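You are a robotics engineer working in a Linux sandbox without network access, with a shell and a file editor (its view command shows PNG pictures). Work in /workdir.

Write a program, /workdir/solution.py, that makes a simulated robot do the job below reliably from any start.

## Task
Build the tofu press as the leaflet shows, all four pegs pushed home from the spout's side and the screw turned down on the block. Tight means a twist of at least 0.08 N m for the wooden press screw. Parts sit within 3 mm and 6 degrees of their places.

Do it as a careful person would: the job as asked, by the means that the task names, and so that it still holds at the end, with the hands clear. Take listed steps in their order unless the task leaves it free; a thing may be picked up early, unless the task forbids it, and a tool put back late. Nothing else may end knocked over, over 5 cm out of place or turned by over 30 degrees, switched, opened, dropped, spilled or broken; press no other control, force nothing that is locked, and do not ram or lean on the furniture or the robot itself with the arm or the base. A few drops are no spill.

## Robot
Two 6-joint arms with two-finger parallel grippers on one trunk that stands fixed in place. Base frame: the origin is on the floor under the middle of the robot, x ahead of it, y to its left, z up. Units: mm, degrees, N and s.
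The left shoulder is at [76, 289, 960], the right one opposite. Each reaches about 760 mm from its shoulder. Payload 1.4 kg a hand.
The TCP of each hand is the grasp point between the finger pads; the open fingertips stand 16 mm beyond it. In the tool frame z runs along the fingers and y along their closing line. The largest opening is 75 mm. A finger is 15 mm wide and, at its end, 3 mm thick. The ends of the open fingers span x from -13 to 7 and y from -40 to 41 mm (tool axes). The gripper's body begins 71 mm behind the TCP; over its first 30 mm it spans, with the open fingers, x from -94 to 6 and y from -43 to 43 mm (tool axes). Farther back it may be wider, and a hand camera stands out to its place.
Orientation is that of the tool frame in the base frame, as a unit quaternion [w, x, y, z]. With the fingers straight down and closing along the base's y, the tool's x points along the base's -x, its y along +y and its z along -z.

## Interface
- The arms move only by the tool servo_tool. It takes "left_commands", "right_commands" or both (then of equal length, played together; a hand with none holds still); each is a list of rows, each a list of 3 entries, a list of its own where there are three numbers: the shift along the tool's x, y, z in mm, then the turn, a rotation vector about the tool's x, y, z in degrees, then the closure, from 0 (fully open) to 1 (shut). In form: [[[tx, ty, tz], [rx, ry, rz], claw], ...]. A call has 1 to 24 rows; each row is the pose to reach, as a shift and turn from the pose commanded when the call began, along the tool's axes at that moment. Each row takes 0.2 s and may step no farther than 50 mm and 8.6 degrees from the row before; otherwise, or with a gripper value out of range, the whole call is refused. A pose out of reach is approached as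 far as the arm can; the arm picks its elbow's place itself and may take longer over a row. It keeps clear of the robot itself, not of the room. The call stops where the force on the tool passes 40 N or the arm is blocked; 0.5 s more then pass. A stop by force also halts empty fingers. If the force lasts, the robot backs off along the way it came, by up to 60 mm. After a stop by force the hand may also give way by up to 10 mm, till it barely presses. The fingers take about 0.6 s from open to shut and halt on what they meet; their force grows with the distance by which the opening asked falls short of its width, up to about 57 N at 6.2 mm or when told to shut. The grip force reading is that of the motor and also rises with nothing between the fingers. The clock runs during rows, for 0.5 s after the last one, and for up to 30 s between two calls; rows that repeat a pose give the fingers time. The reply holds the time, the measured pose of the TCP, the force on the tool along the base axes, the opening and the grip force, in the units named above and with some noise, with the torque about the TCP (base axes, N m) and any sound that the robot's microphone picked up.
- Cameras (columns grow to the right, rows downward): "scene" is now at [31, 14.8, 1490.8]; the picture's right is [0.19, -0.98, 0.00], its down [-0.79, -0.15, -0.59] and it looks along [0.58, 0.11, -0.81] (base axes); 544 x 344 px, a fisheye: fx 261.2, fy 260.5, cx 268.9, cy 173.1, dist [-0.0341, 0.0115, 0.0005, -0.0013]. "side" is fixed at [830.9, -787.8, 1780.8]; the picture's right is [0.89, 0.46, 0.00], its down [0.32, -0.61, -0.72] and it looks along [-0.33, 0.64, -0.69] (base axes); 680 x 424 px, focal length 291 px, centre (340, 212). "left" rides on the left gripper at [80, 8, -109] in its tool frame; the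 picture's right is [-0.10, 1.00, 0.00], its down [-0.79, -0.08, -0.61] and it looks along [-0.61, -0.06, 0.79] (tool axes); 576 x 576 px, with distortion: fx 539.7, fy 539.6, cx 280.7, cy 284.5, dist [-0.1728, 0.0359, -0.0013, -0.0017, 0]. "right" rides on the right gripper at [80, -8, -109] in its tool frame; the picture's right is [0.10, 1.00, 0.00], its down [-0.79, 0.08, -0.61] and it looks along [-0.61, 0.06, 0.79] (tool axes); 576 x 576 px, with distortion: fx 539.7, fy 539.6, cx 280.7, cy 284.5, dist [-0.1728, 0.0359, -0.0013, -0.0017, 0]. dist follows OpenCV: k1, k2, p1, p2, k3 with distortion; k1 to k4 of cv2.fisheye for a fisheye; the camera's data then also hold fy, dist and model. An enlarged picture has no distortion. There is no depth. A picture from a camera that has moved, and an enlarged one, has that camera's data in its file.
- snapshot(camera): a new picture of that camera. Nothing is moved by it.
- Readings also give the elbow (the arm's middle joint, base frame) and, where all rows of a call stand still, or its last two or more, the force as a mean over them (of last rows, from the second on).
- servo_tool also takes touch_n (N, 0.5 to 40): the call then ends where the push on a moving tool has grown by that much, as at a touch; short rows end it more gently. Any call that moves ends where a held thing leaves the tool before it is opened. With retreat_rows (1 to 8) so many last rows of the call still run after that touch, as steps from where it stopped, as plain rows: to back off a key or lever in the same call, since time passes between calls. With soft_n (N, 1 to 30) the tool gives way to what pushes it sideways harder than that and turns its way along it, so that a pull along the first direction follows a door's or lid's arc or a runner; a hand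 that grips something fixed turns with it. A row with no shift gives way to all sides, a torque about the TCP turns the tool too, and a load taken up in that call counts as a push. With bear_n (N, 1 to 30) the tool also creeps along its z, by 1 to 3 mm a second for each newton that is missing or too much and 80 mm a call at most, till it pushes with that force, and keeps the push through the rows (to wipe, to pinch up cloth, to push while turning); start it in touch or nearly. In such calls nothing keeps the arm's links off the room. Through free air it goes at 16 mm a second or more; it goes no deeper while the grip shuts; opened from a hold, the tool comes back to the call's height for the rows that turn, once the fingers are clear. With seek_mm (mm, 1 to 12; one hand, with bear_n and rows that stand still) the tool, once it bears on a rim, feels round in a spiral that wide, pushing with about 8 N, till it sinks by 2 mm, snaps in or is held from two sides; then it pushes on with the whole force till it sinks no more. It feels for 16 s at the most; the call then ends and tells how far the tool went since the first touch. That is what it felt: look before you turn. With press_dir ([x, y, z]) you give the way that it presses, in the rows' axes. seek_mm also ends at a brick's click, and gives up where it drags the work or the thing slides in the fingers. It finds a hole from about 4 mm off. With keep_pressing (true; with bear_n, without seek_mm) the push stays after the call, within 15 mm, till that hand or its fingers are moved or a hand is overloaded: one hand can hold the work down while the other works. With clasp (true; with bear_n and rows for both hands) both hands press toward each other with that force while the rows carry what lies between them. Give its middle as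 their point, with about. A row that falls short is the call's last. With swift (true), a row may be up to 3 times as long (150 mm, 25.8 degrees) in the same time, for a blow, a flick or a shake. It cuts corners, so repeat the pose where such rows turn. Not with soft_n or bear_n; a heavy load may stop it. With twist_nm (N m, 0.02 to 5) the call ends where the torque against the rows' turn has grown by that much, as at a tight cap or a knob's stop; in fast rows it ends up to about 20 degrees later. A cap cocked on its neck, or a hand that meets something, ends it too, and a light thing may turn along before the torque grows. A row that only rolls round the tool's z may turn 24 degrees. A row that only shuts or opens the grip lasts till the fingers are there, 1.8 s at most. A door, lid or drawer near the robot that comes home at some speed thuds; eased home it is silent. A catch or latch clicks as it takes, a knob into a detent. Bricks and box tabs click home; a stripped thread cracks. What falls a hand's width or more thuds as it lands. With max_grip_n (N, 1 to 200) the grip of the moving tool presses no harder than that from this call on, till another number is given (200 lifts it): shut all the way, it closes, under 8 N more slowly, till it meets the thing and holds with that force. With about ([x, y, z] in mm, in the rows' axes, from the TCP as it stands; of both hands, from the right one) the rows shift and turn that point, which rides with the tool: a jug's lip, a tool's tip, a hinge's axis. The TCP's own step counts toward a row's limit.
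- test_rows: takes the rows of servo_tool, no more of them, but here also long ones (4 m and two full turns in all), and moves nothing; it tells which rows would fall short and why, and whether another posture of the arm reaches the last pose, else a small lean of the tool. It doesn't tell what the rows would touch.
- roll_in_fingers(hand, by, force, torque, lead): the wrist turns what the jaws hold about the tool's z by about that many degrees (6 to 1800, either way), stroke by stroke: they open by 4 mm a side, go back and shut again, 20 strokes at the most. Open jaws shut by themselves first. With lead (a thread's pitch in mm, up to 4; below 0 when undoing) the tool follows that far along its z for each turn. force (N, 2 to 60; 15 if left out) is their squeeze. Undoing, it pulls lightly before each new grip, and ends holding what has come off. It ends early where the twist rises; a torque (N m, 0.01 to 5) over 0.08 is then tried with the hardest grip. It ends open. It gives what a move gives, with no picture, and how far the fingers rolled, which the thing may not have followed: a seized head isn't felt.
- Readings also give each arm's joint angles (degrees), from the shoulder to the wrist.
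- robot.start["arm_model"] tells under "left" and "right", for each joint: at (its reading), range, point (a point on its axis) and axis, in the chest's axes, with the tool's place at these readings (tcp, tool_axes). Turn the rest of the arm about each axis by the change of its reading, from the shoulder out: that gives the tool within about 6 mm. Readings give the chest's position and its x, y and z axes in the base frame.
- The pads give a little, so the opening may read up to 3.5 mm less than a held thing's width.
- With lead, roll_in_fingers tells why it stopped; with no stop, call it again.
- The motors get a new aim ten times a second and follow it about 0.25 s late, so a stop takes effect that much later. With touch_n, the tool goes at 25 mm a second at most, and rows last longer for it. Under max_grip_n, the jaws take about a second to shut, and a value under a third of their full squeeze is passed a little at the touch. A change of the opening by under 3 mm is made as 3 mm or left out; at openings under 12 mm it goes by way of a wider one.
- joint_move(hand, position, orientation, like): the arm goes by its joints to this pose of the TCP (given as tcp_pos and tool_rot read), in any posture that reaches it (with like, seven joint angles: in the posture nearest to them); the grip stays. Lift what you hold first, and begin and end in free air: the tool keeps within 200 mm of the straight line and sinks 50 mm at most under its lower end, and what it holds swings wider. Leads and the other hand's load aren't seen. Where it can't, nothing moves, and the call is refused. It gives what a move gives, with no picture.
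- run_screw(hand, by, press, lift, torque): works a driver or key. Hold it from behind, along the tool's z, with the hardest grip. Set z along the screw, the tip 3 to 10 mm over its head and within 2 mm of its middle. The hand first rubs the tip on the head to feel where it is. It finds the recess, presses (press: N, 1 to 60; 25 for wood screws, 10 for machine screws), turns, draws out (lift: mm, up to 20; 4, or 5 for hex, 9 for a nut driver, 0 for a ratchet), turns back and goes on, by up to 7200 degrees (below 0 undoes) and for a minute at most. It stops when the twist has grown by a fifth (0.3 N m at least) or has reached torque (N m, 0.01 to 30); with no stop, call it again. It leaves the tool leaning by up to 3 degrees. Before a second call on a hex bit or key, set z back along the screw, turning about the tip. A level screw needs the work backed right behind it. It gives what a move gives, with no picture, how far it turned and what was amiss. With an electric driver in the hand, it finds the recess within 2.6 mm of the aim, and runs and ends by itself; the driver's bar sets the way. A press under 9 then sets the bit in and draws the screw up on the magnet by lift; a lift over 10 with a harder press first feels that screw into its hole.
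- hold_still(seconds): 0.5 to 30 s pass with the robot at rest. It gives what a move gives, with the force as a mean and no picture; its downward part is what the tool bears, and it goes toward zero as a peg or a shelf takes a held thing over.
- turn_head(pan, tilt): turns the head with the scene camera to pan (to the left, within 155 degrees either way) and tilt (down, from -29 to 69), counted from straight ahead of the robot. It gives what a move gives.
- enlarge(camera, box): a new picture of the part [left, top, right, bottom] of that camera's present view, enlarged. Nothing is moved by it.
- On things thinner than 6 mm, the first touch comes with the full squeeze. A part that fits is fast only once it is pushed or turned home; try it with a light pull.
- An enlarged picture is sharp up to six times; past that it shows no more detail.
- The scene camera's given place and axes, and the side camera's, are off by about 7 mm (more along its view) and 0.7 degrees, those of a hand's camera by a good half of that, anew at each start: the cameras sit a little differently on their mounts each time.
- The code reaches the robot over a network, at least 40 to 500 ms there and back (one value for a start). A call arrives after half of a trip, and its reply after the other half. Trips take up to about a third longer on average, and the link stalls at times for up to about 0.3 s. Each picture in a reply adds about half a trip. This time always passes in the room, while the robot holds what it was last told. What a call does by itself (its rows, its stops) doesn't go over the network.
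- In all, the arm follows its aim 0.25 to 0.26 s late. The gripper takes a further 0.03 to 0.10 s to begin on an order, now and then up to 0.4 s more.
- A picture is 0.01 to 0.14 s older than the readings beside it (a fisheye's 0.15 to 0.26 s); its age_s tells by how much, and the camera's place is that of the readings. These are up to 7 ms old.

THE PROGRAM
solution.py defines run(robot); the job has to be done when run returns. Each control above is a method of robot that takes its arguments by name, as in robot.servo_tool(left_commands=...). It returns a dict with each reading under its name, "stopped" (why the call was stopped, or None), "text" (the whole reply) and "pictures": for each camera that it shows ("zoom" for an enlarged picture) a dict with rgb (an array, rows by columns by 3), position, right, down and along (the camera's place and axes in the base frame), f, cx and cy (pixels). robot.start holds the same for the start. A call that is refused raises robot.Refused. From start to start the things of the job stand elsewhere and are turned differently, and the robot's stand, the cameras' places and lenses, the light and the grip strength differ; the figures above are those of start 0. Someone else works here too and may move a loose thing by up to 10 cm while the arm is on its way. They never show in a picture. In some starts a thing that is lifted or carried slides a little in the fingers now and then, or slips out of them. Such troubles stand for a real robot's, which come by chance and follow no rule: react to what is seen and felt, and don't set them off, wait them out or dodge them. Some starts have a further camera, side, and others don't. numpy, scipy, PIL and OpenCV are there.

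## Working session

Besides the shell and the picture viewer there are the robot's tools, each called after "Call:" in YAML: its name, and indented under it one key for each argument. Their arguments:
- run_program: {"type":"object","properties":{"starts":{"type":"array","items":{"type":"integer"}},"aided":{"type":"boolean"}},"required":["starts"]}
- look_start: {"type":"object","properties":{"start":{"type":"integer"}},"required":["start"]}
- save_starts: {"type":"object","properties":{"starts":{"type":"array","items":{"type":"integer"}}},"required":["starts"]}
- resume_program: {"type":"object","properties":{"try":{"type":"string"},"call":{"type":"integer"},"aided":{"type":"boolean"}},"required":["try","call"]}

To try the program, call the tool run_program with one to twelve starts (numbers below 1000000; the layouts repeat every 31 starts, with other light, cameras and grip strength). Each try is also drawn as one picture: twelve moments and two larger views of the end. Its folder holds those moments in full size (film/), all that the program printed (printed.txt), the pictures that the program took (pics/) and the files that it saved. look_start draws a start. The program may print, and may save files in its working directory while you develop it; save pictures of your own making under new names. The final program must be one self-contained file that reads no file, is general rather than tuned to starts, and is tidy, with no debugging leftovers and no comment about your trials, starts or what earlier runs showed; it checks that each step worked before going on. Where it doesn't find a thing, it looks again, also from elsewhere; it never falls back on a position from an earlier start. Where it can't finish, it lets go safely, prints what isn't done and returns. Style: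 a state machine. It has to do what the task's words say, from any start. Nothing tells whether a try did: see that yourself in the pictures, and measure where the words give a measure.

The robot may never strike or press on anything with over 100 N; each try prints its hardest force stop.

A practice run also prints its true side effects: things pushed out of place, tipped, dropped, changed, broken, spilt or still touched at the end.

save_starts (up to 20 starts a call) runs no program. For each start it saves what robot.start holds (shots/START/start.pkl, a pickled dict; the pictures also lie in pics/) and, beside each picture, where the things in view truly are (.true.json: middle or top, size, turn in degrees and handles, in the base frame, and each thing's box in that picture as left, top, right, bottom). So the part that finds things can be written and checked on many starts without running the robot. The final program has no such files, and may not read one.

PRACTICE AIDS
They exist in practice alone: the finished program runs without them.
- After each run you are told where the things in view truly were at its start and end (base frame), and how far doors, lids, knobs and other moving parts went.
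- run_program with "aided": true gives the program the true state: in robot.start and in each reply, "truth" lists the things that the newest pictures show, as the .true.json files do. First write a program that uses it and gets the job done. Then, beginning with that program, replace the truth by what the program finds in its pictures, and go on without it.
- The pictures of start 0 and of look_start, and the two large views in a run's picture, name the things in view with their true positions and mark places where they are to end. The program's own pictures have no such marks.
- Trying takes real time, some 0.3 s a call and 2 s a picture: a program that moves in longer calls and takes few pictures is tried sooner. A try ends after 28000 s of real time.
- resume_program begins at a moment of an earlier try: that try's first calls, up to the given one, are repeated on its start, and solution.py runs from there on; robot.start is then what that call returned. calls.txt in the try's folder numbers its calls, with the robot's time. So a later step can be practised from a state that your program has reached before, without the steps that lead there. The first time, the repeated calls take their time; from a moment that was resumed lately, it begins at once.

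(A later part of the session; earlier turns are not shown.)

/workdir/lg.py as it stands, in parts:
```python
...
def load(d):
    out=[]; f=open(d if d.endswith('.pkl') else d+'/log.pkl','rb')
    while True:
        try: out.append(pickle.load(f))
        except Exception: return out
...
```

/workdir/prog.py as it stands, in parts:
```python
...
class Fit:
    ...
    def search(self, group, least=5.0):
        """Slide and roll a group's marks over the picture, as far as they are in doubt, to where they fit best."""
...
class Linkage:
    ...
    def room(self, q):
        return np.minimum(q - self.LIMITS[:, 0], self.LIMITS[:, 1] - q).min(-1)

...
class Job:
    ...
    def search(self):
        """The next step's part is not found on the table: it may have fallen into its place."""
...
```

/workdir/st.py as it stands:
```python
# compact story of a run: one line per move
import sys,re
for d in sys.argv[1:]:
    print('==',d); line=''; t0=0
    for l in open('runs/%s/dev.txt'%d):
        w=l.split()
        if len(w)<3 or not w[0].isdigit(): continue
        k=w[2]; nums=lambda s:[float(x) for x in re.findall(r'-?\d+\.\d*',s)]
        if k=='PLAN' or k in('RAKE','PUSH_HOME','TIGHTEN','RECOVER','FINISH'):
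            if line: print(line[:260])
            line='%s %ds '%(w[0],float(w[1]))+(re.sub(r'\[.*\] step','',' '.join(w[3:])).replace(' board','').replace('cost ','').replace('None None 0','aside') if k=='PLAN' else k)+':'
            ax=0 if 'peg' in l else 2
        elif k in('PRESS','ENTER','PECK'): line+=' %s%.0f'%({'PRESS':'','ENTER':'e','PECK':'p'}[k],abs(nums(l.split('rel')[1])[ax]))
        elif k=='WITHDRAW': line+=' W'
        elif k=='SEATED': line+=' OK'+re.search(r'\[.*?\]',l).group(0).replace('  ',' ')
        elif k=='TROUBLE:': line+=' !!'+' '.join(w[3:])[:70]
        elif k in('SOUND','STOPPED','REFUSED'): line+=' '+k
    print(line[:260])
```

```bash
cd /workdir; cat src/60_plan.py
```

```text
# ---------------------------------------------------------------- the leaflet's steps

class Step:
    """One part's place in the press, and how it gets there.

    It enters so many mm (depth) before its seat. With a lean (degrees toward x and toward y), one corner goes
    in first, well inside the opening (inset), and is then led to the walls. Hosts are (earlier step, point):
    the place follows where those parts truly are at these points. Gates are depths at which it meets more edges;
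    at the crossing, its slots meet those of its hosts.
    """

    def __init__(self, kind, at, depth, corner=(0, 0), lean=(0, 0), inset=(0, 0), hosts=(), gates=(), crossing=0, way=-EZ):
        self.kind, self.place, self.depth, self.crossing, self.way = KIND[kind], frame(at), depth, crossing, way
        self.corner, self.lean, self.inset, self.hosts, self.gates = vec(*corner), vec(*lean), vec(*inset), hosts, gates
        self.signs = list(itertools.product(*[BOTH if angle else (1,) for angle in lean]))
        self.turns = frames(np.zeros(3), about(2, np.arange(0, 360, 20))) if kind == "screw" else self.kind.turns
        self.tip, self.shorts = (vec(70, 0, 0), (0, 12, depth - 22)) if kind == "peg" else (vec(0, 0, 0), (0,))
        self.tips = np.array([self.tip + np.append(self.corner * signs, 0) for signs in itertools.product(BOTH, BOTH)])

    def pose(self, left, signs=(1, 1), inset=0.0, lean=0.0):
        """The part's pose relative to its seat with so many mm left to go, and these shares of inset and lean."""
        toward_x, toward_y = lean * self.lean * signs
        T = turned(np.eye(4), (-toward_y, toward_x, 0), np.append(self.corner * signs, 0))
        return shifted(T, np.append(-inset * self.inset * signs, 0) - left * self.way)

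    def hover(self, signs, height=4.0):
        return self.pose(self.depth + height, signs, 1, 1)

    def entry(self, signs):
        """The poses from the hover to where the part is caught in the opening."""
        if not self.lean.any():
            return [self.pose(self.depth - 6)]
        bite = max((self.corner * np.radians(self.lean))[self.lean > 0].min(), 2)
        return [self.pose(self.depth - bite - down, signs, inset, lean) for down, inset, lean in
                ((0, 1, 1), (2, -0.8, 1), (3, -0.8, 0.55), (4.5, -0.7, 0.15), (5.5, 0, 0))]


def leaflet():
    steps = [Step("long board", (x, 0, 18), 8, (6, 95), (14, 1.5), (3, 2.5)) for x in (GROOVE_X, -GROOVE_X)]
    sides = steps[:2]
    steps += [Step("end board", (0, y, 26), 60, (70, 6), (0, 12), (0, 3), crossing=30,
                   hosts=[(side, vec(side.place[0, 3], y, 70)) for side in sides]) for y in (-SLOT_Y, SLOT_Y)]
    steps += [Step(kind, (0, 0, z), 86 - z, (39, 64), (8, 5), (3, 3)) for kind, z in (("grate", 26), ("lid", 42))]
    steps += [Step("block", (0, 0, 92), 9, hosts=[(steps[-1], vec(0, 0, 96))])]
    posts = [Step("upright", (0, y, 18), 41, (10, 17), (10, 7), (3, 3)) for y in (SOCKET_Y, -SOCKET_Y)]
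    steps += posts + [Step("peg", (-40.7, y, 43), 50, gates=(39, 19), way=EX) for y in (-SOCKET_Y, SOCKET_Y)]
    beam = Step("beam", (0, 0, 127), 49, (10.7, 136.7), (10, 0), (-3, 0),
                hosts=[(post, vec(0, post.place[1, 3], 176)) for post in posts])
    steps += [beam] + [Step("peg", (-41, post.place[1, 3], 154), 39, way=EX,
                            hosts=[(post, vec(0, post.place[1, 3], 154))]) for post in posts[::-1]]
    return steps + [Step("screw", (0, 0, 130.5), 18.5, hosts=[(beam, vec(0, 0, 149))])]


STEPS = leaflet()
BLOCK_STEP = next(step for step in STEPS if step.kind.name == "block")


# ---------------------------------------------------------------- choosing grips and ways

Move = collections.namedtuple("Move", "cost arm part grip width start end signs short", defaults=[0])
Ends = collections.namedtuple("Ends", "costs routes twins")
DOWN, FINGERTIP = np.diag([-1.0, 1, -1]), vec(-4, 0, 16)


class Planner:
    """Finds an arm and a grip that suit both where a part lies and where it is to go."""
    STANDOFF, LIFT, ROOM, RAKE, PEEK = 42.0, 24.0, 18.0, 48.0, 34.0
    AWKWARD = 9.0

    def __init__(self, world):
        self.world, self.daring = world, 0

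    def free(self, arm, poses, balls, bodies, enough=8.0):
        """For some tool poses, the distance of the wrist and of balls that ride with the tool from the bodies and the table."""
        centres = np.hstack([spheres[:, :3] @ T[:, :3, :3].transpose(0, 2, 1) + T[:, None, :3, 3]
                             for T, spheres in ((poses, balls), (arm.wrist(poses), WRIST_BALLS))])
        radii = np.append(balls[:, 3], WRIST_BALLS[:, 3])
        above = centres[..., 2] - self.world.table.pose[2, 3]
        before = np.polyval(self.world.edge, centres[..., 1]) - 20 - centres[..., 0]
        table = np.where(before > 0, np.hypot(before, np.maximum(above, 0)), above) - radii
        return np.minimum(table.min(1), self.world.clearance(centres, radii, bodies, enough))

    def rate(self, arm, part, rest, routes, local, widths):
        """Drawback, by route, twin and grip, of holding a part at rest and along a route of poses."""
        poses = rest @ local
        stations = [poses, poses @ frame((0, 0, -self.STANDOFF))] + [T @ local for route in routes for T in route]
        stations = np.array(stations)
        q, room = arm.solve(stations)
        tilt = np.degrees(np.arccos(-np.clip(stations[..., 2, 2], -1, 1)))
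        costs = 0.2 * np.maximum(18 - room, 0) + 0.04 * np.maximum(tilt - 45, 0) + 0.1 * np.maximum(q[..., 0] - 55, 0)
        costs[(room < 6.5 - 1.5 * self.daring) | (tilt > 85) | (q[..., 0] > 88)] = np.inf
        owners = np.repeat(np.arange(len(routes)), [len(route) for route in routes])
        alive = np.isfinite(costs[:2].max(0)) & np.any([np.isfinite(costs[2:][owners == k].max(0)) for k in range(len(routes))], 0)
        bodies = self.world.obstacles(part)
        for index, station in enumerate(stations):
            if index == 2:
                bodies = [body for body in bodies if part not in body.chain()]
            for width in np.unique(widths):
                chosen = alive & (widths == width) & np.isfinite(costs[index])
                if chosen.any():
                    free = self.free(arm, station[chosen], hand_balls(width + 7 * (index < 2)), bodies)
                    costs[index][chosen] += np.where(free < 0.8 - 1.5 * self.daring, np.inf, 0.5 * np.maximum(5 - free, 0))
            if index < 2:
                alive &= np.isfinite(costs[index])
        costs[:, ~alive] = np.inf
        return np.array([np.vstack([costs[:2], costs[2:][owners == k]]).max(0) for k in range(len(routes))])

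    def ends(self, part, rest, routes, turns, wanted=None):
        """For each arm and grip: the least drawback, and the route and twin that have it."""
        grips, widths, _ = part.kind.grips
        costs, choices = np.full((2, len(grips)), np.inf), np.zeros((2, len(grips), 2), int)
        for k, arm in enumerate(self.world.arms):
            chosen = np.arange(len(grips)) if wanted is None else np.flatnonzero(wanted[k])
            if len(chosen):
                rated = self.rate(arm, part, rest, routes, turns[:, None] @ grips[chosen], widths[chosen])
                flat = rated.reshape(-1, len(chosen))
                costs[k, chosen], choices[k, chosen] = flat.min(0), np.transpose(np.unravel_index(flat.argmin(0), rated.shape[:2]))
        return Ends(costs, choices[..., 0], turns[choices[..., 1]])

    def resting(self, part, pose, wanted=None):
        return self.ends(part, pose, [[shifted(pose, self.LIFT * EZ)]], part.kind.turns, wanted)

    def seated(self, part, step, seat, wanted=None, short=0):
        routes = [[seat @ T for T in [step.hover(signs, 14)] + step.entry(signs)[::4]] for signs in step.signs]
        return self.ends(part, seat @ step.pose(short), routes, step.turns, wanted)

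    def _best(self, part, first, last, end=np.eye(4), signs=(None,)):
        grips, widths, drawbacks = part.kind.grips
        total = first.costs + last.costs + drawbacks + part.grudges
        k, g = np.unravel_index(total.argmin(), total.shape)
        if np.isinf(total[k, g]):
            return None
        return Move(total[k, g], self.world.arms[k], part, grips[g], widths[g], first.twins[k, g],
                    end @ last.twins[k, g], signs[last.routes[k, g]])

    def direct(self, part, step, seat, first):
        """A move straight into a seat, if there is one. A peg may be left short of it, to be pushed home."""
        moves = {short: self._best(part, first, self.seated(part, step, seat, np.isfinite(first.costs), short), signs=step.signs)
                 for short in step.shorts}
        moves = [move._replace(cost=move.cost + (short / 10) ** 2, short=short) for short, move in moves.items() if move]
        return min(moves, key=lambda move: move.cost, default=None)

    def _handiest(self, part, stations, openings, drawbacks):
        """Among columns of tool poses near a part, the one that an empty hand reaches best: the arm and the column."""
        bodies = self.world.obstacles(part)
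        free = np.min([[self.free(arm, poses, hand_balls(opening), bodies) for poses, opening in zip(stations, openings)]
                       for arm in self.world.arms], 1)
        rooms = np.array([arm.solve(stations)[1].min(0) for arm in self.world.arms])
        costs = np.where((rooms > 5) & (free > 1), 0.2 * np.maximum(22 - rooms, 0) + np.maximum(6 - free, 0) + drawbacks, np.inf)
        if np.isinf(costs.min()):
            raise Trouble(f"the {part.name} is out of reach")
        k, column = np.unravel_index(costs.argmin(), costs.shape)
        return self.world.arms[k], column

    def poke(self, peg):
        """The arm, and the tool's pose in the frame of a peg's seat, whose shut fingertips push the peg home."""
        angles = np.array(list(itertools.product(range(-45, 46, 15), (-24, -12, 0, 12, 24), (50, 60, 70, 80))))
        R = about(0, angles[:, 0]) @ about(2, angles[:, 1]) @ about(1, -angles[:, 2]) @ DOWN
        local = frames(-R @ FINGERTIP, R)
        stations = np.array([self.world.seat(peg.step) @ frame((-back, 0, 0)) @ local for back in (0, 26, 50)])
        arm, column = self._handiest(peg, stations, (0, self.PEEK, self.PEEK), np.abs(angles - (0, 0, 72)) @ (0.01, 0.05, 0.08))
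        return arm, local[column]

    def spots(self, part, R, lane, margin):
        """Some free places at which a part could be laid in this attitude, the handiest first."""
        world, kind = self.world, part.kind
        spots = np.array([(x, y, 0.0) for x in range(260, 640, 12) for y in range(-700, 701, 12)])
        reach = np.abs((kind.shape.corners - kind.centre) @ R.T).max(0)[:2] + margin
        grid = np.array([(x, y, 0) for x in np.linspace(-reach[0], reach[0], int(reach[0] / 5))
                         for y in np.linspace(-reach[1], reach[1], int(reach[1] / 5))])
        grid = grid[kind.shape.distance((grid + 3 * EZ - np.ptp(kind.shape.corners @ R[2]) / 2 * EZ) @ R + kind.centre) < margin + 2]
        spots = spots[[cv2.pointPolygonTest(world.top, (x, y), True) > reach.max() for x, y, _ in spots]]
        spots = spots[(spots[:, 1] + reach[1] < lane[0]) | (spots[:, 1] - reach[1] > lane[1]) | (spots[:, 0] - reach[0] > lane[2])]
        ranges = np.min([np.linalg.norm(spots[:, :2] - arm.root[:2], axis=1) for arm in world.arms], 0)
        noise = world.rng.uniform(0, 160, len(spots))
        spots = spots[np.argsort(np.abs(ranges - 360) + 0.3 * np.linalg.norm((spots - part.middle)[:, :2], axis=1) + noise)]
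        spots[:, 2] = world.level(spots)
        spots = spots[np.ptp(world.level((spots[:, None] + grid).reshape(-1, 3)).reshape(len(spots), -1), axis=1) < 1]
        for height in (2.5, 12):
            if len(spots):
                spots = spots[world.clearance(spots[:, None] + grid + height * EZ, np.zeros(1), world.obstacles(part), 3) > 2]
        return spots[np.unique(np.int32(np.linspace(0, 1, 16) ** 2 * (len(spots) - 1)))] if len(spots) else spots

    def places(self, part, lane, margin):
        """Free poses in which a part could be laid down, in rounds over its steady attitudes, the handiest first.

        An end board that has fallen flat can only be righted by way of standing it on end.
        """
        attitudes = [R for R in part.kind.attitudes if part.kind.steady(R)]
        if part.name == "end board" and abs(part.world()[2, 1]) > 0.7 and not part.carried:
            attitudes = attitudes[::4] + list(about(2, np.arange(0, 360, 20)) @ about(1, 90))
        attitudes = attitudes[::len(attitudes) // 24 + 1]
        for spots in itertools.zip_longest(*[self.spots(part, R, lane, margin) for R in attitudes]):
            yield [part.kind.resting(R, spot) for R, spot in zip(attitudes, spots) if spot is not None]

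    def stopover(self, part, onward, lane, first, limit=np.inf):
        """A move to a free place from which one of the onward grips can take the part, with less drawback than a limit."""
        wanted, found = np.isfinite(first.costs) | (onward + part.kind.grips[2] < limit), []
        for margin in (15, 7):
            for poses in self.places(part, lane, margin):
                for pose in poses:
                    there = self.resting(part, pose, wanted)
                    move = self._best(part, first, there, pose)
                    later = (there.costs + onward + part.kind.grips[2] + part.grudges).min()
                    if move and later < limit:
                        found.append(move._replace(cost=move.cost + later))
                if len(found) > 5 and min(move.cost for move in found) < 8 + len(found) / 10:
                    break
            if found:
                return min(found, key=lambda move: move.cost)
        return None

    def relay(self, part, onward, lane):
        """For each arm and grip, the least drawback of laying a part where one of the onward grips can take it."""
        theres = [self.resting(part, pose).costs for poses in self.places(part, lane, 15) for pose in poses]
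        return np.min([there + (there + onward + part.kind.grips[2]).min() for there in theres] + [onward], 0)

    def aside(self, move):
        """A move that lays a part down with the grip that holds it now."""
        grips = move.part.kind.grips[0]
        costs = np.full((2, len(grips)), np.inf)
        costs[self.world.arms.index(move.arm), (grips == move.grip).all((1, 2))] = 0
        first = Ends(costs, np.zeros(costs.shape, int), np.broadcast_to(np.eye(4), costs.shape + (4, 4)))
        return self.stopover(move.part, costs, self.lane(), first)

    @staticmethod
    def resent(move):
        """Make the grips that are like a failed one less welcome."""
        grips, widths, _ = move.part.kind.grips
        move.part.grudges = move.part.grudges + 2.5 * (widths == move.width) * (grips[:, :3, 2] @ move.grip[:3, 2] > 0.9)

    def rests(self, part):
        """The part as it lies; and a standing board rocked toward the robot, as the fingers will rock it."""
        T = part.world()
        if part.name not in ("long board", "end board") or T[2, 2] < 0.9 or part.parent is not self.world.table:
            return [T]
        axis = T[:3, 1] if part.name == "long board" else T[:3, 0]
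        return [T, turned(T, -9 * axis * np.sign(axis[1]), T[:3, 3] + 7 * EZ)]

    def starts(self, part):
        """How each grip could take a part from where it is."""
        for rest in self.rests(part):
            first = self.resting(part, rest)
            if np.isfinite(first.costs).any():
                break
        return first._replace(twins=inverse(part.world()) @ rest @ first.twins)

    def toward(self, parts, step, berth=None):
        """The next move that brings one of some like parts nearer to a step's place, and the step if that move completes it."""
        seat, firsts = self.world.seat(step, berth), {part: self.starts(part) for part in parts}
        parts = sorted((part for part in parts if np.isfinite(firsts[part].costs).any()), key=lambda part: part.middle[0])
        moves = [self.direct(part, step, seat, firsts[part]) for part in parts if berth is None]
        move = min(filter(None, moves), key=lambda move: move.cost + 0.02 * move.part.middle[0], default=None)
        if parts and (move is None or move.cost > self.AWKWARD):
            onward = np.min([self.seated(parts[0], step, seat, None, short).costs + (short / 10) ** 2 for short in step.shorts], 0)
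            lane, limit = self.lane(berth), move.cost - 2.5 if move else np.inf
            for twice, part in [(False, move.part)] if move else itertools.product((False, True), parts):
                detour = self.stopover(part, self.relay(part, onward, lane) if twice else onward, lane, firsts[part], limit)
                if detour:
                    return detour, None
        return move, step

    def away(self, part, berth):
        """A move that takes a loose part out of the way, to where it can be taken for its step."""
        step = next(step for step in STEPS if step.kind is part.kind and not self.world.holder(step))
        return self.toward([part], step, berth)[0]

    def lane(self, berth=None):
        """What is to stay free for the base: from y to y, and up to which x."""
        x, y = np.array([T[:2, 3] for T in (self.world.base.world(), berth) if T is not None]).T
        return y.min() - 172, y.max() + 172, x.max() + 100

    def berth(self):
        """Where the base is to stand so that an arm reaches all of the press; None if it stands well."""
        world, now = self.world, self.world.base.world()

        def stretch(T):
            return min(length((T[:3, 3] - arm.root)[:2]) for arm in world.arms)

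        poses = []
        for y in now[1, 3] + np.arange(-60, 61, 5):
            yaw = np.mean([heading(tray.world()[:3, 0]) for tray in world.trays])
            poses.append(frame((max(np.polyval(world.edge, y) + 100, 462), y, now[2, 3]), turn(yaw * EZ)))
        balls = world.base.kind.balls
        free = world.clearance(np.array([carry(T, balls[:, :3]) for T in poses]), balls[:, 3], world.trays)
        costs = [5 * max(14 - room, 0) + 0.3 * abs(T[1, 3] - now[1, 3]) + max(stretch(T) - 470, 0) for T, room in zip(poses, free)]
        best = poses[np.argmin(costs)]
        leeway = 30 if world.holder(STEPS[0]) else 17
        good = max(abs(now[0, 3] - best[0, 3]), stretch(now) - max(stretch(best), 470), 1.5 * abs(gap(now, best)[1][2])) < leeway
        return None if good else best

    def blockers(self, berth):
        """Loose parts in the way of the base and of the hand that draws it, the nearest to the robot first."""
        world = self.world
        sweep = Shape("honey", add=[box((-170, 85), 155, (0, 60))])
        ghosts = [Fixture(sweep, world.table, inverse(world.table.pose) @ between(world.base.world(), berth, share))
                  for share in np.linspace(0, 1.08, 6)]
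        return sorted((part for part in world.lying() if world.spacing(part, part.world(), ghosts) < 8), key=lambda part: part.middle[0])

    def neighbours(self, part):
        """Loose parts that crowd a part, the closest first."""
        spacings = {other: self.world.spacing(other, other.world(), [part]) for other in self.world.lying() if other is not part}
        return sorted((other for other in spacings if spacings[other] < 19), key=spacings.get)

    def haul(self, berth):
        base = self.world.base
        route = [between(base.world(), berth, share) for share in (0.5, 1)]
        first = self.ends(base, base.world(), [route + [berth @ frame((-35, 0, 0))]], base.kind.turns)
        return self._best(base, first, first, berth)

    def hook(self, part):
        """The arm and the tool's pose with which to rake a part nearer, and by how much."""
        world, T, best = self.world, part.world(), (0, None)
        if len(self.rests(part)) > 1 or np.isfinite(self.resting(part, T).costs).any():
            return None
        for arm, axis, tilt in itertools.product(world.arms, [a for a in range(3) if abs(T[2, a]) < 0.5], range(25, 56, 5)):
            toward = unit((arm.root - part.middle) * (1, 1, 0))
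            inward = unit(T[:3, axis] * (1, 1, 0)) * np.sign(T[:3, axis] @ toward)
            offsets = carry(T, part.shape.corners) - part.middle
            edge = part.middle + inward * (offsets @ inward).min() + offsets[:, 2].max() * EZ
            R = turn(heading(-inward) * EZ) @ turn(-tilt * EY) @ DOWN
            pose = frame(edge - 5 * inward - R @ vec(7, 0, 16 - 11 / np.cos(np.radians(tilt))), R)
            ghost = np.array([carry(shifted(T, d * inward), part.kind.balls[:, :3]) for d in range(10, 111, 10)])
            others = [body for body in world.obstacles(part) if body not in world.trays]
            inland = (ghost[..., 0] - np.polyval(world.edge, ghost[..., 1])).min(1) > 40
            tools = np.array([shifted(pose, d * inward) for d in range(0, 111, 10)])
            free = self.free(arm, tools, hand_balls(self.RAKE), world.obstacles(part))
            clear = inland & (world.clearance(ghost, part.kind.balls[:, 3], others) > 9) & (free[1:] > min(free[0], 0) - 1)
            pull = 10 * np.argmin(np.append(clear, False))
            room = arm.solve(np.array([pose, shifted(pose, 40 * EZ), shifted(pose, pull * inward)]))[1].min()
            fits = room > 8 and free[0] > -2 - 1.5 * self.daring
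            worth = (inward @ toward) * pull * fits * (1 - tilt / 200 + min(free[0], 5) / 20)
            if worth > max(best[0], 15):
                best = worth, (arm, part, pose, (pull + 6) * inward)
        return best[1]

    def stroke(self, screw):
        """The grip from which the screw can be turned the farthest; the move's end is that turn in degrees."""
        grips, widths, drawbacks = screw.kind.grips
        sweeps, T, moves = np.arange(0, 151, 10), screw.world(), []
        for arm in self.world.arms:
            routes = [[turned(T, -sweep * EZ)] for sweep in sweeps]
            costs = np.maximum.accumulate(self.rate(arm, screw, T, routes, screw.kind.turns[:, None] @ grips, widths))
            costs += drawbacks + screw.grudges + 1.5 * arm.parked - sweeps[:, None, None] / 18
            s, t, g = np.unravel_index(costs.argmin(), costs.shape)
            moves.append(Move(costs[s, t, g], arm, screw, grips[g], widths[g], screw.kind.turns[t], sweeps[s], None))
        move = min(moves, key=lambda move: move.cost)
        if np.isinf(move.cost) or move.end < 20:
            raise Trouble("the screw is out of reach")
        return move

    def opening(self, move, pose, slack=0.0):
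        """The opening that leaves the fingers the most room at a tool pose; behind their tips they may do with less."""
        world, gaps = self.world, np.arange(3.0, 10.1)
        stations = np.array([pose @ frame((0, 0, -back)) for back in (0, 8, 16, 25)])
        bodies = world.obstacles(move.part) + [Fixture(move.part.shape, world.table, inverse(world.table.pose) @ pose @ inverse(move.grip))]
        hands = [hand_balls(move.width + 2 * g) for g in gaps]
        free = [self.free(move.arm, stations, balls - np.outer(balls[:, 2] < 8, (0, 0, 0, slack)), bodies, 12).min()
                for balls in hands]
        return min(move.width + 2 * gaps[np.argmax(free + 0.15 * gaps)], Arm.OPEN)

    @staticmethod
    def brink(move):
        """How far back from its grip the tool is when the fingertips are just short of the part."""
        backs = np.arange(0, Planner.STANDOFF)
        tips = [vec(x, 0, 16 - back) for back in backs for x in (-5, 7)]
        return backs[np.flatnonzero(move.part.shape.distance(carry(move.grip, np.array(tips))) < 4).max() // 2] + 1

    def _raised(self, arm, q, height):
        """The posture with the tool higher, and drawn in as far as the arm needs."""
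        T = shifted(arm.forward(q), height * EZ)
        inward = unit((arm.root - T[:3, 3]) * (1, 1, 0))
        postures, room = arm.solve(np.array([shifted(T, inward * d) for d in range(0, 200, 8)]))
        return postures[np.argmax(room > 4)] if height and room.max() > 4 else q

    def way(self, arm, goal, opening):
        """Postures (raised, maybe drawn back, raised over the goal, the goal) that lead there without touching anything."""
        first, later = (hand_balls(round(width)) for width in (arm.width, arm.width if arm.held else opening))
        if arm.held:
            first = later = np.vstack([first, np.c_[carry(arm.held.pose, arm.held.kind.balls[:, :3]), arm.held.kind.balls[:, 3]]])
        bodies, heights = self.world.obstacles(arm.held), (0, 20, 45, 75, 110, 160, 220)

        def free(start, end, balls):
            return self.free(arm, arm.forward(np.array([start] + arm.spaced(start, [end], 18, 7))), balls, bodies, self.ROOM + 2)

        ups, costs = [[self._raised(arm, q, h) for h in heights] for q in (arm.q, goal)], []
        for q, raised, balls in zip((arm.q, goal), ups, (first, later)):
            rooms = [free(q, up, balls) for up in raised]
            costs.append([h + 60 * max(min(room[0], self.ROOM) - 2.5 - room.min(), 0) for h, room in zip(heights, rooms)])
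        best, balls = (np.inf,), first if later is first else np.vstack([first, later])
        for i, j in sorted(itertools.product(range(len(heights)), repeat=2), key=lambda pair: costs[0][pair[0]] + costs[1][pair[1]]):
            if costs[0][i] + costs[1][j] >= best[0]:
                break
            room = free(ups[0][i], ups[1][j], balls).min()
            best = min(best, (costs[0][i] + costs[1][j] + 30 * max(self.ROOM - room, 0), i, j, room))
        a, b, room = ups[0][best[1]], ups[1][best[2]], best[3]
        corners = [a, b, goal]
        for back, share in itertools.product((10, 20, 32), (0.5, 0.85, 0.15)):
            via = a + share * (b - a) - vec(0, back, 0, 0, 0, 0)
            if room < 10 and min(arm.linkage.room(via), arm.off_trunk(via)) > 3:
                detour = min(free(a, via, balls).min(), free(via, b, balls).min())
                if detour > room + 1:
                    room, corners = detour, [a, via, b, goal]
        return corners
```

```bash
cd /workdir; python st.py 023_start29 023_start21 023_start22 | cut -c1-200
```

```text
== 023_start29
21 58s screw right 6.6 w57  aside:
38 92s base left 1.9 w49  aside:
52 121s long left 1.3 w17  0 (1, -1) 0: e1 0 OK[ 0.3 -0.5 0.3]
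75 158s long left 1.4 w17  1 (1, -1) 0: e1 1 OK[0.2 0.4 0.3]
99 195s end left 0.2 w12  2 (1, 1) 0: e52 42 31 26 31 30 30 26 30 30 30 30 30 26 30 30 29 26 30 W e54 43 32 30 26 20 10 1 OK[-0.3 0.1 0.3]
163 309s end left 0.2 w12  3 (1, -1) 0: e52 43 32 29 27 28 30 W !!the end board does not go in
192 360s RECOVER:
200 377s RECOVER:
209 384s end left 0.2 w12  3 (1, -1) 0: !!the end board is not where it was expected
220 408s RECOVER:
228 426s RECOVER:
237 433s end left 0.2 w12  3 (1, 1) 0: e54 45 32 24 17 7 0 OK[0.2 0.1 0.6]
265 481s grate right 4.4 w14  4 (-1, -1) 0: e53 45 30 10 0 OK[ 0.6 0. -0.2]
292 530s lid right 0.1 w20  5 (-1, -1) 0: e32 21 0 OK[ 1.  0.9 -0.3]
319 573s block left 1.3 w45  6 (1, 1) 0: e3 0 OK[ 0.8 1. -0.8]
343 616s RAKE:
351 637s upright right 4.1 w34  7 (1, -1) 0: e32 21 1 OK[ 0.8 -0.1 0.2]
376 681s RAKE:
385 701s upright right 3.3 w34  8 (1, -1) 0: e33 25 8 1 OK[ 0.2 -0.3 0.1]
413 748s peg left 7.5 w16  9 (1, 1) 12: e46 35 33 23 14 OK[-13.2  0.6 -0.4]
443 805s PUSH_HOME:
455 832s peg left 4.4 w16  10 (1, 1) 12: e47 37 34 20 13 OK[-12.7  0.7 -1.3]
482 878s PUSH_HOME:
493 904s beam right 3.0 w42  11 (-1, 1) 0: e41 30 16 0 OK[ 0.9 0.2 -0. ]
519 950s peg left 3.0 w16  12 (1, 1) 0: e34 24 5 5 OK[-0.4 1. -1.8]
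548 1000s peg left 2.5 w16  13 (1, 1) 0: e32 22 3 5 OK[ 1.  1.2 -0.9]
575 1044s screw right 3.8 w57  14 (1, 1) 0: e14 0 OK[ 0.7 -0.5 -0.3]
607 1102s PUSH_HOME:
617 1121s TIGHTEN:
631 1147s TIGHTEN:
643 1173s TIGHTEN:
656 1198s TIGHTEN:
672 1231s TIGHTEN:
684 1256s TIGHTEN:
696 1280s TIGHTEN:
709 1304s TIGHTEN:
725 1339s TIGHTEN:
739 1364s TIGHTEN:
753 1392s TIGHTEN:
766 1416s TIGHTEN:
783 1450s PUSH_HOME:
793 1469s TIGHTEN:
806 1492s TIGHTEN:
820 1520s TIGHTEN:
833 1544s TIGHTEN:
850 1577s TIGHTEN:
864 1603s TIGHTEN:
877 1628s TIGHTEN:
892 1655s TIGHTEN:
914 1694s TIGHTEN:
951 1745s PUSH_HOME:
961 1763s TIGHTEN:
1003 1823s TIGHTEN:
1046 1881s TIGHTEN:
1085 1941s PUSH_HOME:
1098 1965s PUSH_HOME:
1111 1990s FINISH:
== 023_start21
21 63s block right 2.7 w45  aside:
40 108s base left 1.9 w49  aside:
55 143s long left 1.3 w17  0 (1, 1) 0: e1 0 OK[ 0.1 -0.4 0.5]
78 180s long left 1.9 w17  1 (1, -1) 0: e1 0 OK[ 0.2 -0.2 0.1]
102 222s end left 2.2 w12  aside:
120 260s end left 2.1 w12  2 (1, 1) 0: e55 45 30 24 18 6 0 OK[-0.3 -0.4 0.2]
149 309s end left 1.2 w12  3 (1, 1) 0: e56 43 33 25 18 10 1 OK[-0.4 0.3 0.5]
179 359s grate right 3.7 w14  4 (-1, -1) 0: e53 45 26 7 0 OK[ 0.4 -0.6 -0.4]
209 415s lid right 0.1 w20  5 (-1, -1) 0: e34 23 5 0 OK[ 0.5 -0.3 -0.8]
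236 470s block right 1.3 w45  6 (1, 1) 0: !!the block is not where it was expected
244 487s RECOVER:
254 500s block right 1.3 w45  6 (1, 1) 0: e3 2 OK[ 1.4 -2.2 0.1]
280 562s RAKE:
289 585s upright right 3.4 w34  7 (1, -1) 0: e34 26 8 1 OK[ 0.9 -0.  0.5]
316 636s RAKE:
326 658s upright right 3.7 w34  aside:
343 697s upright right 0.1 w34  8 (1, -1) 0: e34 24 5 0 OK[ 0.1 0.6 -0. ]
366 738s peg left 8.7 w16  aside:
383 776s peg right 7.4 w16  9 (1, 1) 0: e50 50 W e51 50 W e50 50 W e50 50 W !!the peg does not go in
432 855s RECOVER:
440 872s RECOVER:
449 880s peg right 3.9 w16  9 (1, 1) 12: e44 34 18 12 OK[-12.5  0.2 -0.9]
473 926s PUSH_HOME:
484 954s peg left 4.3 w16  10 (1, 1) 12: e45 35 17 12 OK[-11.8 -0.3 -0.9]
508 997s PUSH_HOME:
518 1016s beam right 3.1 w42  11 (-1, 1) 0: e44 33 12 1 OK[0.8 0.2 0.3]
546 1067s peg left 3.4 w16  12 (1, 1) 0: e34 24 5 5 OK[-0.3 0. -1.8]
572 1114s peg left 2.5 w16  13 (1, 1) 0: e34 25 7 5 OK[ 0.9 -0.8 -0.6]
596 1155s RAKE:
604 1173s RAKE: !!the screw is not where it was expected
612 1186s RECOVER:
621 1196s screw left 5.9 w57  14 (1, 1) 0: e12 2 0 OK[ 1.3 -0.4 -0.1]
651 1263s TIGHTEN:
662 1288s TIGHTEN:
674 1311s TIGHTEN:
686 1335s TIGHTEN:
702 1367s TIGHTEN:
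713 1391s TIGHTEN:
725 1415s TIGHTEN:
737 1440s TIGHTEN:
753 1472s TIGHTEN:
765 1497s TIGHTEN:
778 1523s TIGHTEN:
791 1550s TIGHTEN:
807 1582s TIGHTEN:
819 1607s TIGHTEN:
833 1634s TIGHTEN:
846 1661s TIGHTEN:
864 1695s TIGHTEN:
877 1724s TIGHTEN:
892 1751s TIGHTEN:
908 1780s TIGHTEN:
930 1820s TIGHTEN:
953 1857s TIGHTEN:
992 1912s TIGHTEN:
1033 1973s TIGHTEN:
1078 2038s TIGHTEN:
1103 2082s PUSH_HOME:
1113 2101s PUSH_HOME:
1126 2127s FINISH:
== 023_start22
21 51s long left 1.3 w17  0 (-1, -1) 0: e2 1 OK[ 0.5 -0.7 0.4]
44 86s long left 0.7 w12  1 (-1, -1) 0: e4 1 OK[-0. -0.2 0.6]
69 121s end right 2.2 w12  2 (1, 1) 0: e53 44 33 27 32 27 30 28 31 27 31 29 31 28 31 28 31 30 31 W e54 44 32 25 18 9 1 OK[-0.4 -0.1 0.4]
134 227s end left 0.2 w12  3 (1, 1) 0: e55 47 33 30 24 22 24 20 12 0 OK[-0.1 0.  0.5]
167 278s grate right 3.9 w14  4 (-1, -1) 0: e52 44 24 3 1 OK[ 0.3 -1.8 -0.4]
197 323s lid right 0.1 w20  5 (-1, -1) 0: e36 28 10 1 OK[ 0.4 -0.3 -0.9]
224 370s block left 1.3 w45  6 (1, 1) 0: e1 1 OK[ 0.7 -2.1 -0. ]
247 404s upright right 3.4 w34  7 (1, -1) 0: !!the upright is not where it was expected
261 434s RECOVER:
270 455s RECOVER:
279 462s upright right 0.1 w34  7 (1, -1) 0: e32 21 2 0 OK[ 0.4 -0.1 0.2]
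306 503s upright right 4.1 w34  aside:
326 540s upright right 0.1 w34  8 (1, -1) 0: e33 23 3 0 OK[ 0.6 0.3 -0.1]
350 573s peg right 10.3 w16  aside:
371 622s peg right 3.9 w16  9 (1, 1) 12: e45 38 32 15 OK[-13.8  0.3 -1. ]
396 663s PUSH_HOME:
407 681s peg left 6.3 w16  aside:
424 710s peg left 3.9 w16  10 (1, 1) 12: e42 32 15 9 OK[-8.8 0.4 -0.9]
450 739s PUSH_HOME:
460 754s beam right 2.6 w42  11 (-1, 1) 0: e41 31 15 0 OK[-0.2 -0.6 0. ]
488 798s peg left 5.5 w16  aside:
506 828s peg left 3.5 w16  12 (1, 1) 12: e33 23 3 OK[-3.6 -0.1 -1.4]
530 858s PUSH_HOME:
540 873s peg left 3.7 w16  13 (1, 1) 12: e34 24 2 OK[-3.8 -0.7 -0.2]
564 906s PUSH_HOME:
574 921s screw right 6.7 w57  aside:
592 956s screw right 3.4 w57  14 (1, 1) 0: e11 0 OK[ 0.3 0. -0.3]
622 1003s TIGHTEN:
633 1022s TIGHTEN:
646 1045s TIGHTEN:
659 1067s TIGHTEN:
675 1093s TIGHTEN:
686 1112s TIGHTEN:
698 1135s TIGHTEN:
711 1156s TIGHTEN:
727 1186s TIGHTEN:
738 1208s TIGHTEN:
750 1228s TIGHTEN:
763 1248s TIGHTEN:
781 1278s TIGHTEN:
792 1297s TIGHTEN:
807 1321s TIGHTEN:
822 1344s TIGHTEN:
839 1374s TIGHTEN:
851 1394s TIGHTEN:
866 1418s TIGHTEN:
881 1442s TIGHTEN:
902 1474s TIGHTEN:
921 1500s PUSH_HOME:
932 1524s TIGHTEN:
968 1574s TIGHTEN:
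1007 1618s TIGHTEN:
1054 1673s PUSH_HOME:
1064 1688s TIGHTEN:
1082 1718s PUSH_HOME:
1092 1734s PUSH_HOME:
1105 1756s FINISH:
```

```bash
cd /workdir; cat > j2.py <<'E'
# least elbow angle / joint room during each fit
import sys,lg,numpy as np,glob,re
LIM=np.array([[-148, 173], [-88, 118], [13.76, 175], [-88, 88], [2, 178], [-118, 118]])
for d in sorted(glob.glob('runs/02[03]_*'))+sorted(glob.glob('runs/019_*')):
    L={r['n']:(n,kw,r) for n,kw,r,dt in lg.load(d)}
    cur=None; out=[]
    for l in open(d+'/dev.txt'):
        w=l.split()
        if len(w)<3 or not w[0].isdigit(): continue
        if w[2]=='PLAN': name=w[3]; cost=re.search(r'cost (\S+)',l)
        if w[2]=='FIT': cur=int(w[0])
        if cur and w[2] in('SEATED','TROUBLE:'):
            el=[]
            for k in range(cur+3,int(w[0])+1):
                if k in L and L[k][0]=='servo_tool':
                    s='left' if 'left_commands' in L[k][1] else 'right'
                    q=np.array(L[k][2][s+'_joint angles'])[[0,1,3,4,5,6]]; el.append(q)
            if el:
                el=np.array(el); room=np.minimum(el-LIM[:,0],LIM[:,1]-el)
                if el[:,2].min()<42 or room.min()<5: out.append('%s@%d c%s el%.0f j%d:%.0f n%d %s'%(name,cur,cost and cost.group(1),el[:,2].min(),room.min(0).argmin(),room.min(),len(el),w[2][:2]))
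            cur=None
    print(d[5:],' | '.join(out))
E
python j2.py
```

```text
020_start62 
020_start63 end@165 c2.4 el39 j2:25 n13 SE
020_start66 
020_start68 
020_start71 end@122 c3.0 el30 j2:16 n12 TR
020_start72 
020_start73 end@129 c4.1 el39 j2:25 n11 SE
020_start74 
020_start76 end@150 c1.1 el39 j2:25 n13 SE
020_start78 peg@355 c7.9 el39 j2:25 n12 SE
020_start79 
020_start80 
023_start110 peg@321 c9.2 el34 j2:20 n10 SE
023_start20 
023_start21 
023_start22 
023_start23 long@64 c0.8 el39 j2:25 n16 SE
023_start24 end@128 c0.8 el42 j2:28 n12 SE
023_start25 
023_start26 end@131 c2.5 el31 j2:17 n21 SE
023_start27 long@132 c2.3 el42 j2:28 n6 SE | end@155 c3.5 el36 j2:22 n20 SE
023_start28 end@132 c2.3 el26 j2:12 n13 SE
023_start29 grate@274 c4.4 el35 j3:14 n11 SE
023_start30 end@152 c3.5 el16 j2:3 n23 TR
019_start62 
019_start63 
019_start66 
019_start68 
019_start71 
019_start72 
019_start73 
019_start74 
019_start76 
019_start78 
019_start79 
019_start80 
```

```bash
cd /workdir; python st.py 023_start110 023_start20 023_start23 023_start24 023_start25 023_start26 023_start27 023_start28 | grep -E '^==| end |W|!!' | cut -c1-200; cat h5.py
```

```text
== 023_start110
103 219s end left 1.2 w12  2 (1, 1) 0: e56 50 34 32 31 25 20 11 0 OK[-0.4 0.5 0.5]
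135 277s end left 0.2 w12  3 (1, 1) 0: e53 42 34 24 18 6 0 OK[-0.  0.4 0.5]
== 023_start20
83 147s end left 0.2 w12  2 (1, 1) 0: e56 44 30 24 19 8 0 OK[ 0.3 -0.4 0.7]
115 188s end left 0.2 w12  3 (1, 1) 0: e53 44 32 26 25 19 9 0 OK[-0.4 0.3 0.6]
307 489s peg left 7.1 w16  9 (1, 1) 12: e51 50 52 50 W e44 33 14 OK[-14.2  0.7 -0. ]
== 023_start23
54 122s long left 0.8 w12  0 (-1, -1) 0: e14 8 5 6 5 W e11 7 0 OK[0.1 0.1 0.3]
121 230s end left 3.5 w12  2 (1, 1) 0: e57 45 30 24 18 6 0 OK[0. 0.3 0.3]
156 287s end left 0.2 w12  3 (1, 1) 0: e53 39 28 24 17 5 0 OK[-0.7 0.1 0.4]
== 023_start24
119 254s end left 0.8 w12  2 (1, 1) 0: e56 47 31 25 21 10 1 OK[ 0.2 -0.  0.5]
150 306s end left 0.8 w12  3 (1, 1) 0: e54 44 32 30 30 24 18 8 0 OK[ 0.5 -0.2 0.6]
== 023_start25
89 177s end right 4.2 w12  2 (1, -1) 0: e53 43 32 27 27 31 31 28 31 28 29 28 30 28 30 30 31 30 31 W e52 42 32 28 28 27 31 28 31 31 31 28 31 28 31 29 31 30 28 W e52 42 32 27 31 27 31 28 31 31 25 19 9 1
200 390s end left 0.2 w12  3 (1, 1) 0: e58 46 32 24 19 11 0 OK[-0.7 0.3 0.3]
289 546s block left 1.3 w45  6 (1, 1) 0: e9 8 9 8 W e2 1 OK[ 0.4 -0.6 -0.4]
325 608s upright right 3.4 w34  7 (1, -1) 0: !!the upright is not where it was expected
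411 768s peg right 7.4 w16  aside: !!the right hand has missed the peg
== 023_start26
122 222s end left 2.5 w12  2 (1, 1) 0: e56 51 31 W e56 56 36 33 28 26 19 10 1 OK[ 0.1 -0.5 0.7]
172 288s end left 0.2 w12  3 (1, 1) 0: e53 44 33 25 17 7 0 OK[-0.2 -0.2 0.5]
== 023_start27
35 89s long left 1.3 w17  0 (1, -1) 0: !!the base is not where it was expected
48 110s RECOVER: !!something lies where the long board was to be laid
81 175s long left 1.6 w17  0 (1, -1) 0: e10 9 7 6 4 2 W e1 1 OK[ 0.2 -0.4 0.3]
146 280s end left 3.5 w12  2 (1, 1) 0: e54 41 32 22 17 8 2 3 6 6 1 4 2 2 OK[-0.3 0.5 0.9]
197 362s end left 0.9 w12  3 (1, 1) 0: e57 45 28 31 24 19 10 0 OK[0.4 0.2 0.9]
== 023_start28
21 52s block left 2.7 w45  aside: STOPPED !!the left arm was stopped: stopped in row 5 (left hand): the held thing
123 218s end left 2.3 w12  2 (1, 1) 0: e56 50 34 24 18 8 1 OK[-0.2 -0.5 0.4]
155 264s end left 0.2 w12  3 (1, 1) 0: e54 42 32 27 25 19 10 3 3 3 2 2 2 W e54 48 34 26 25 19 12 2 3 OK[ 0.3 -0.4 0.8]
import sys,lg,numpy as np
d=sys.argv[1]; L={r['n']:r for _,kw,r,_ in lg.load('runs/'+d)}
lo,hi=(int(a) for a in sys.argv[2:4]) if len(sys.argv)>2 else (0,9999)
for l in open('runs/'+d+'/dev.txt').read().split('\n'):
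    if not l[:4].strip().isdigit(): continue
    n=int(l.split()[0])
    if not lo<=n<=hi: continue
    if any(k in l for k in ('PRESS','OBSERVE','ENTER','ALIGN','WITHDRAW')):
        t=L[n].get('truth') or []; s=''
        lg_=[x for x in t if 'long' in x['name'] and abs(x['centre'][2]-795)<4]; e=[x for x in t if 'end' in x['name']]
        if len(lg_)==2 and e and 'OBS' in l:
            c=np.mean([x['centre'] for x in lg_],0); e=min(e,key=lambda x:abs(x['centre'][2]-838)); a=np.radians(lg_[0]['yaw']%180-90); v=np.array(e['centre'])-c
            s='true x %.1f left %d tilts %s'%(v[0]*np.cos(a)+v[1]*np.sin(a),e['centre'][2]-799,[x['tilt'] for x in lg_])
        print(n,l[13:l.index('tips')].strip(),s)
    elif 'RESULT' in l or 'TROUBLE' in l: print(l)
```

View /workdir/runs/023_start24/film.png

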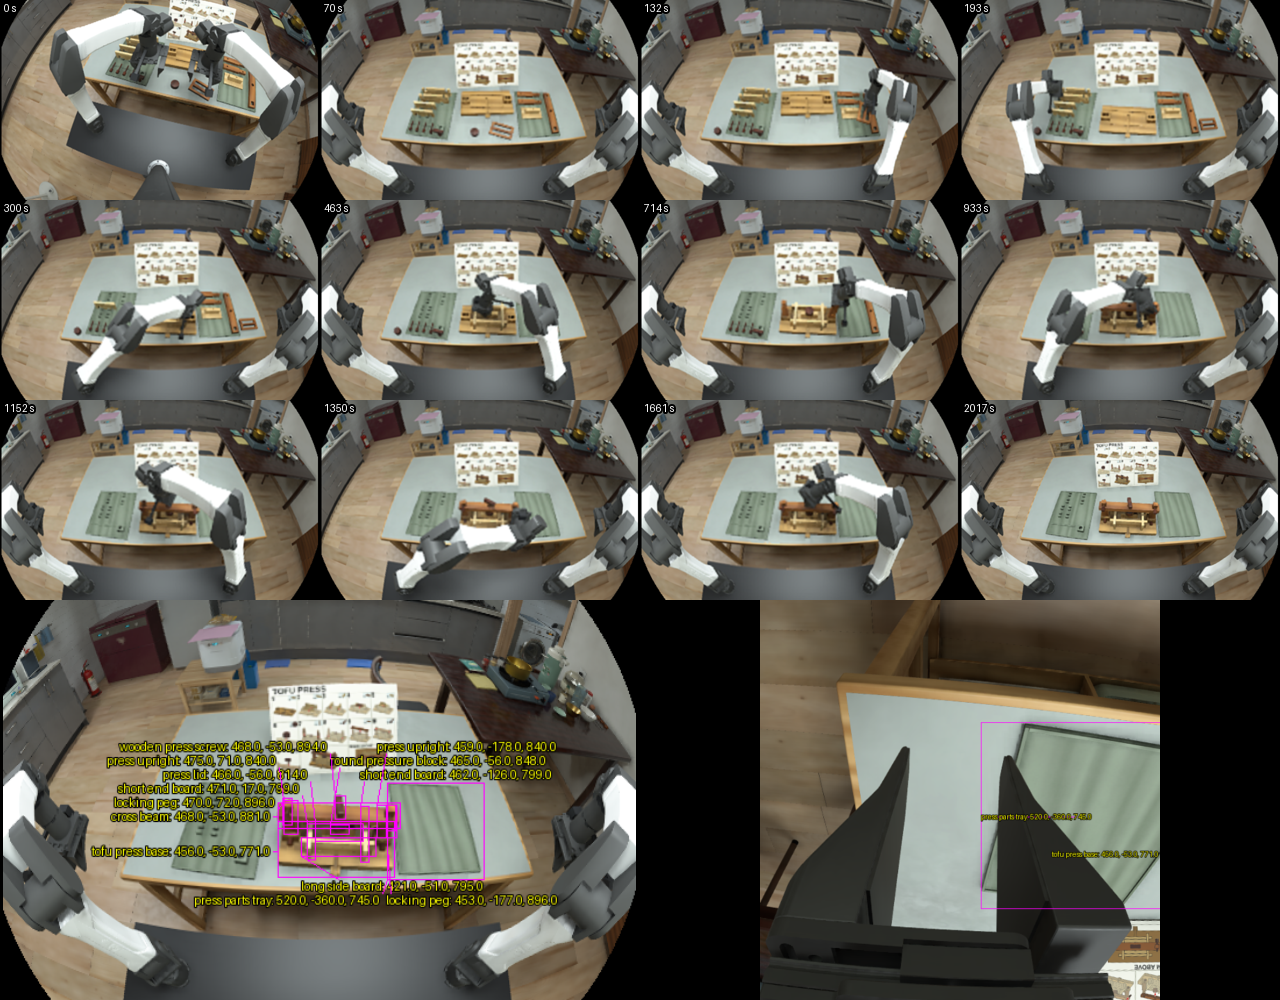

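```bash
cd /workdir; tail -5 runs/023_start24/dev.txt | cut -c1-250; ls runs/023_start24/pics | tail -4; python - <<'E'
import cv2,glob
f=sorted(glob.glob('/workdir/runs/023_start24/pics/*.png'),key=lambda s:int(s.split('/')[-1].split('_')[0]))[-1]
im=cv2.imread(f); print(f,im.shape); cv2.imwrite('/workdir/pics/m.png',cv2.resize(im,None,fx=1.8,fy=1.8,interpolation=cv2.INTER_CUBIC))
E
```

```text
1044 2015.6   look head 0.2s right:84 base:75 beam:87 grate:62 uprig:77 lid:85 long:88 end:76 screw:66 block:56 peg:60 peg:55  | 
1045 2015.6   look head 0.3s left:92 base:70 beam:84 grate:50 uprig:69 lid:84 long:85 end:78 end:66 screw:69 block:54 peg:66 peg:55  | 
1045 2015.6 STATE pegs [-0.2 -0.6  0.9 -0.4] room 0.7 tight True
1045 2015.6 CHOOSE
1045 2015.6 FINISH
971_zoom.json
971_zoom.png
973_zoom.json
973_zoom.png
/workdir/runs/023_start24/pics/1109_zoom.png (544, 544, 3)
```

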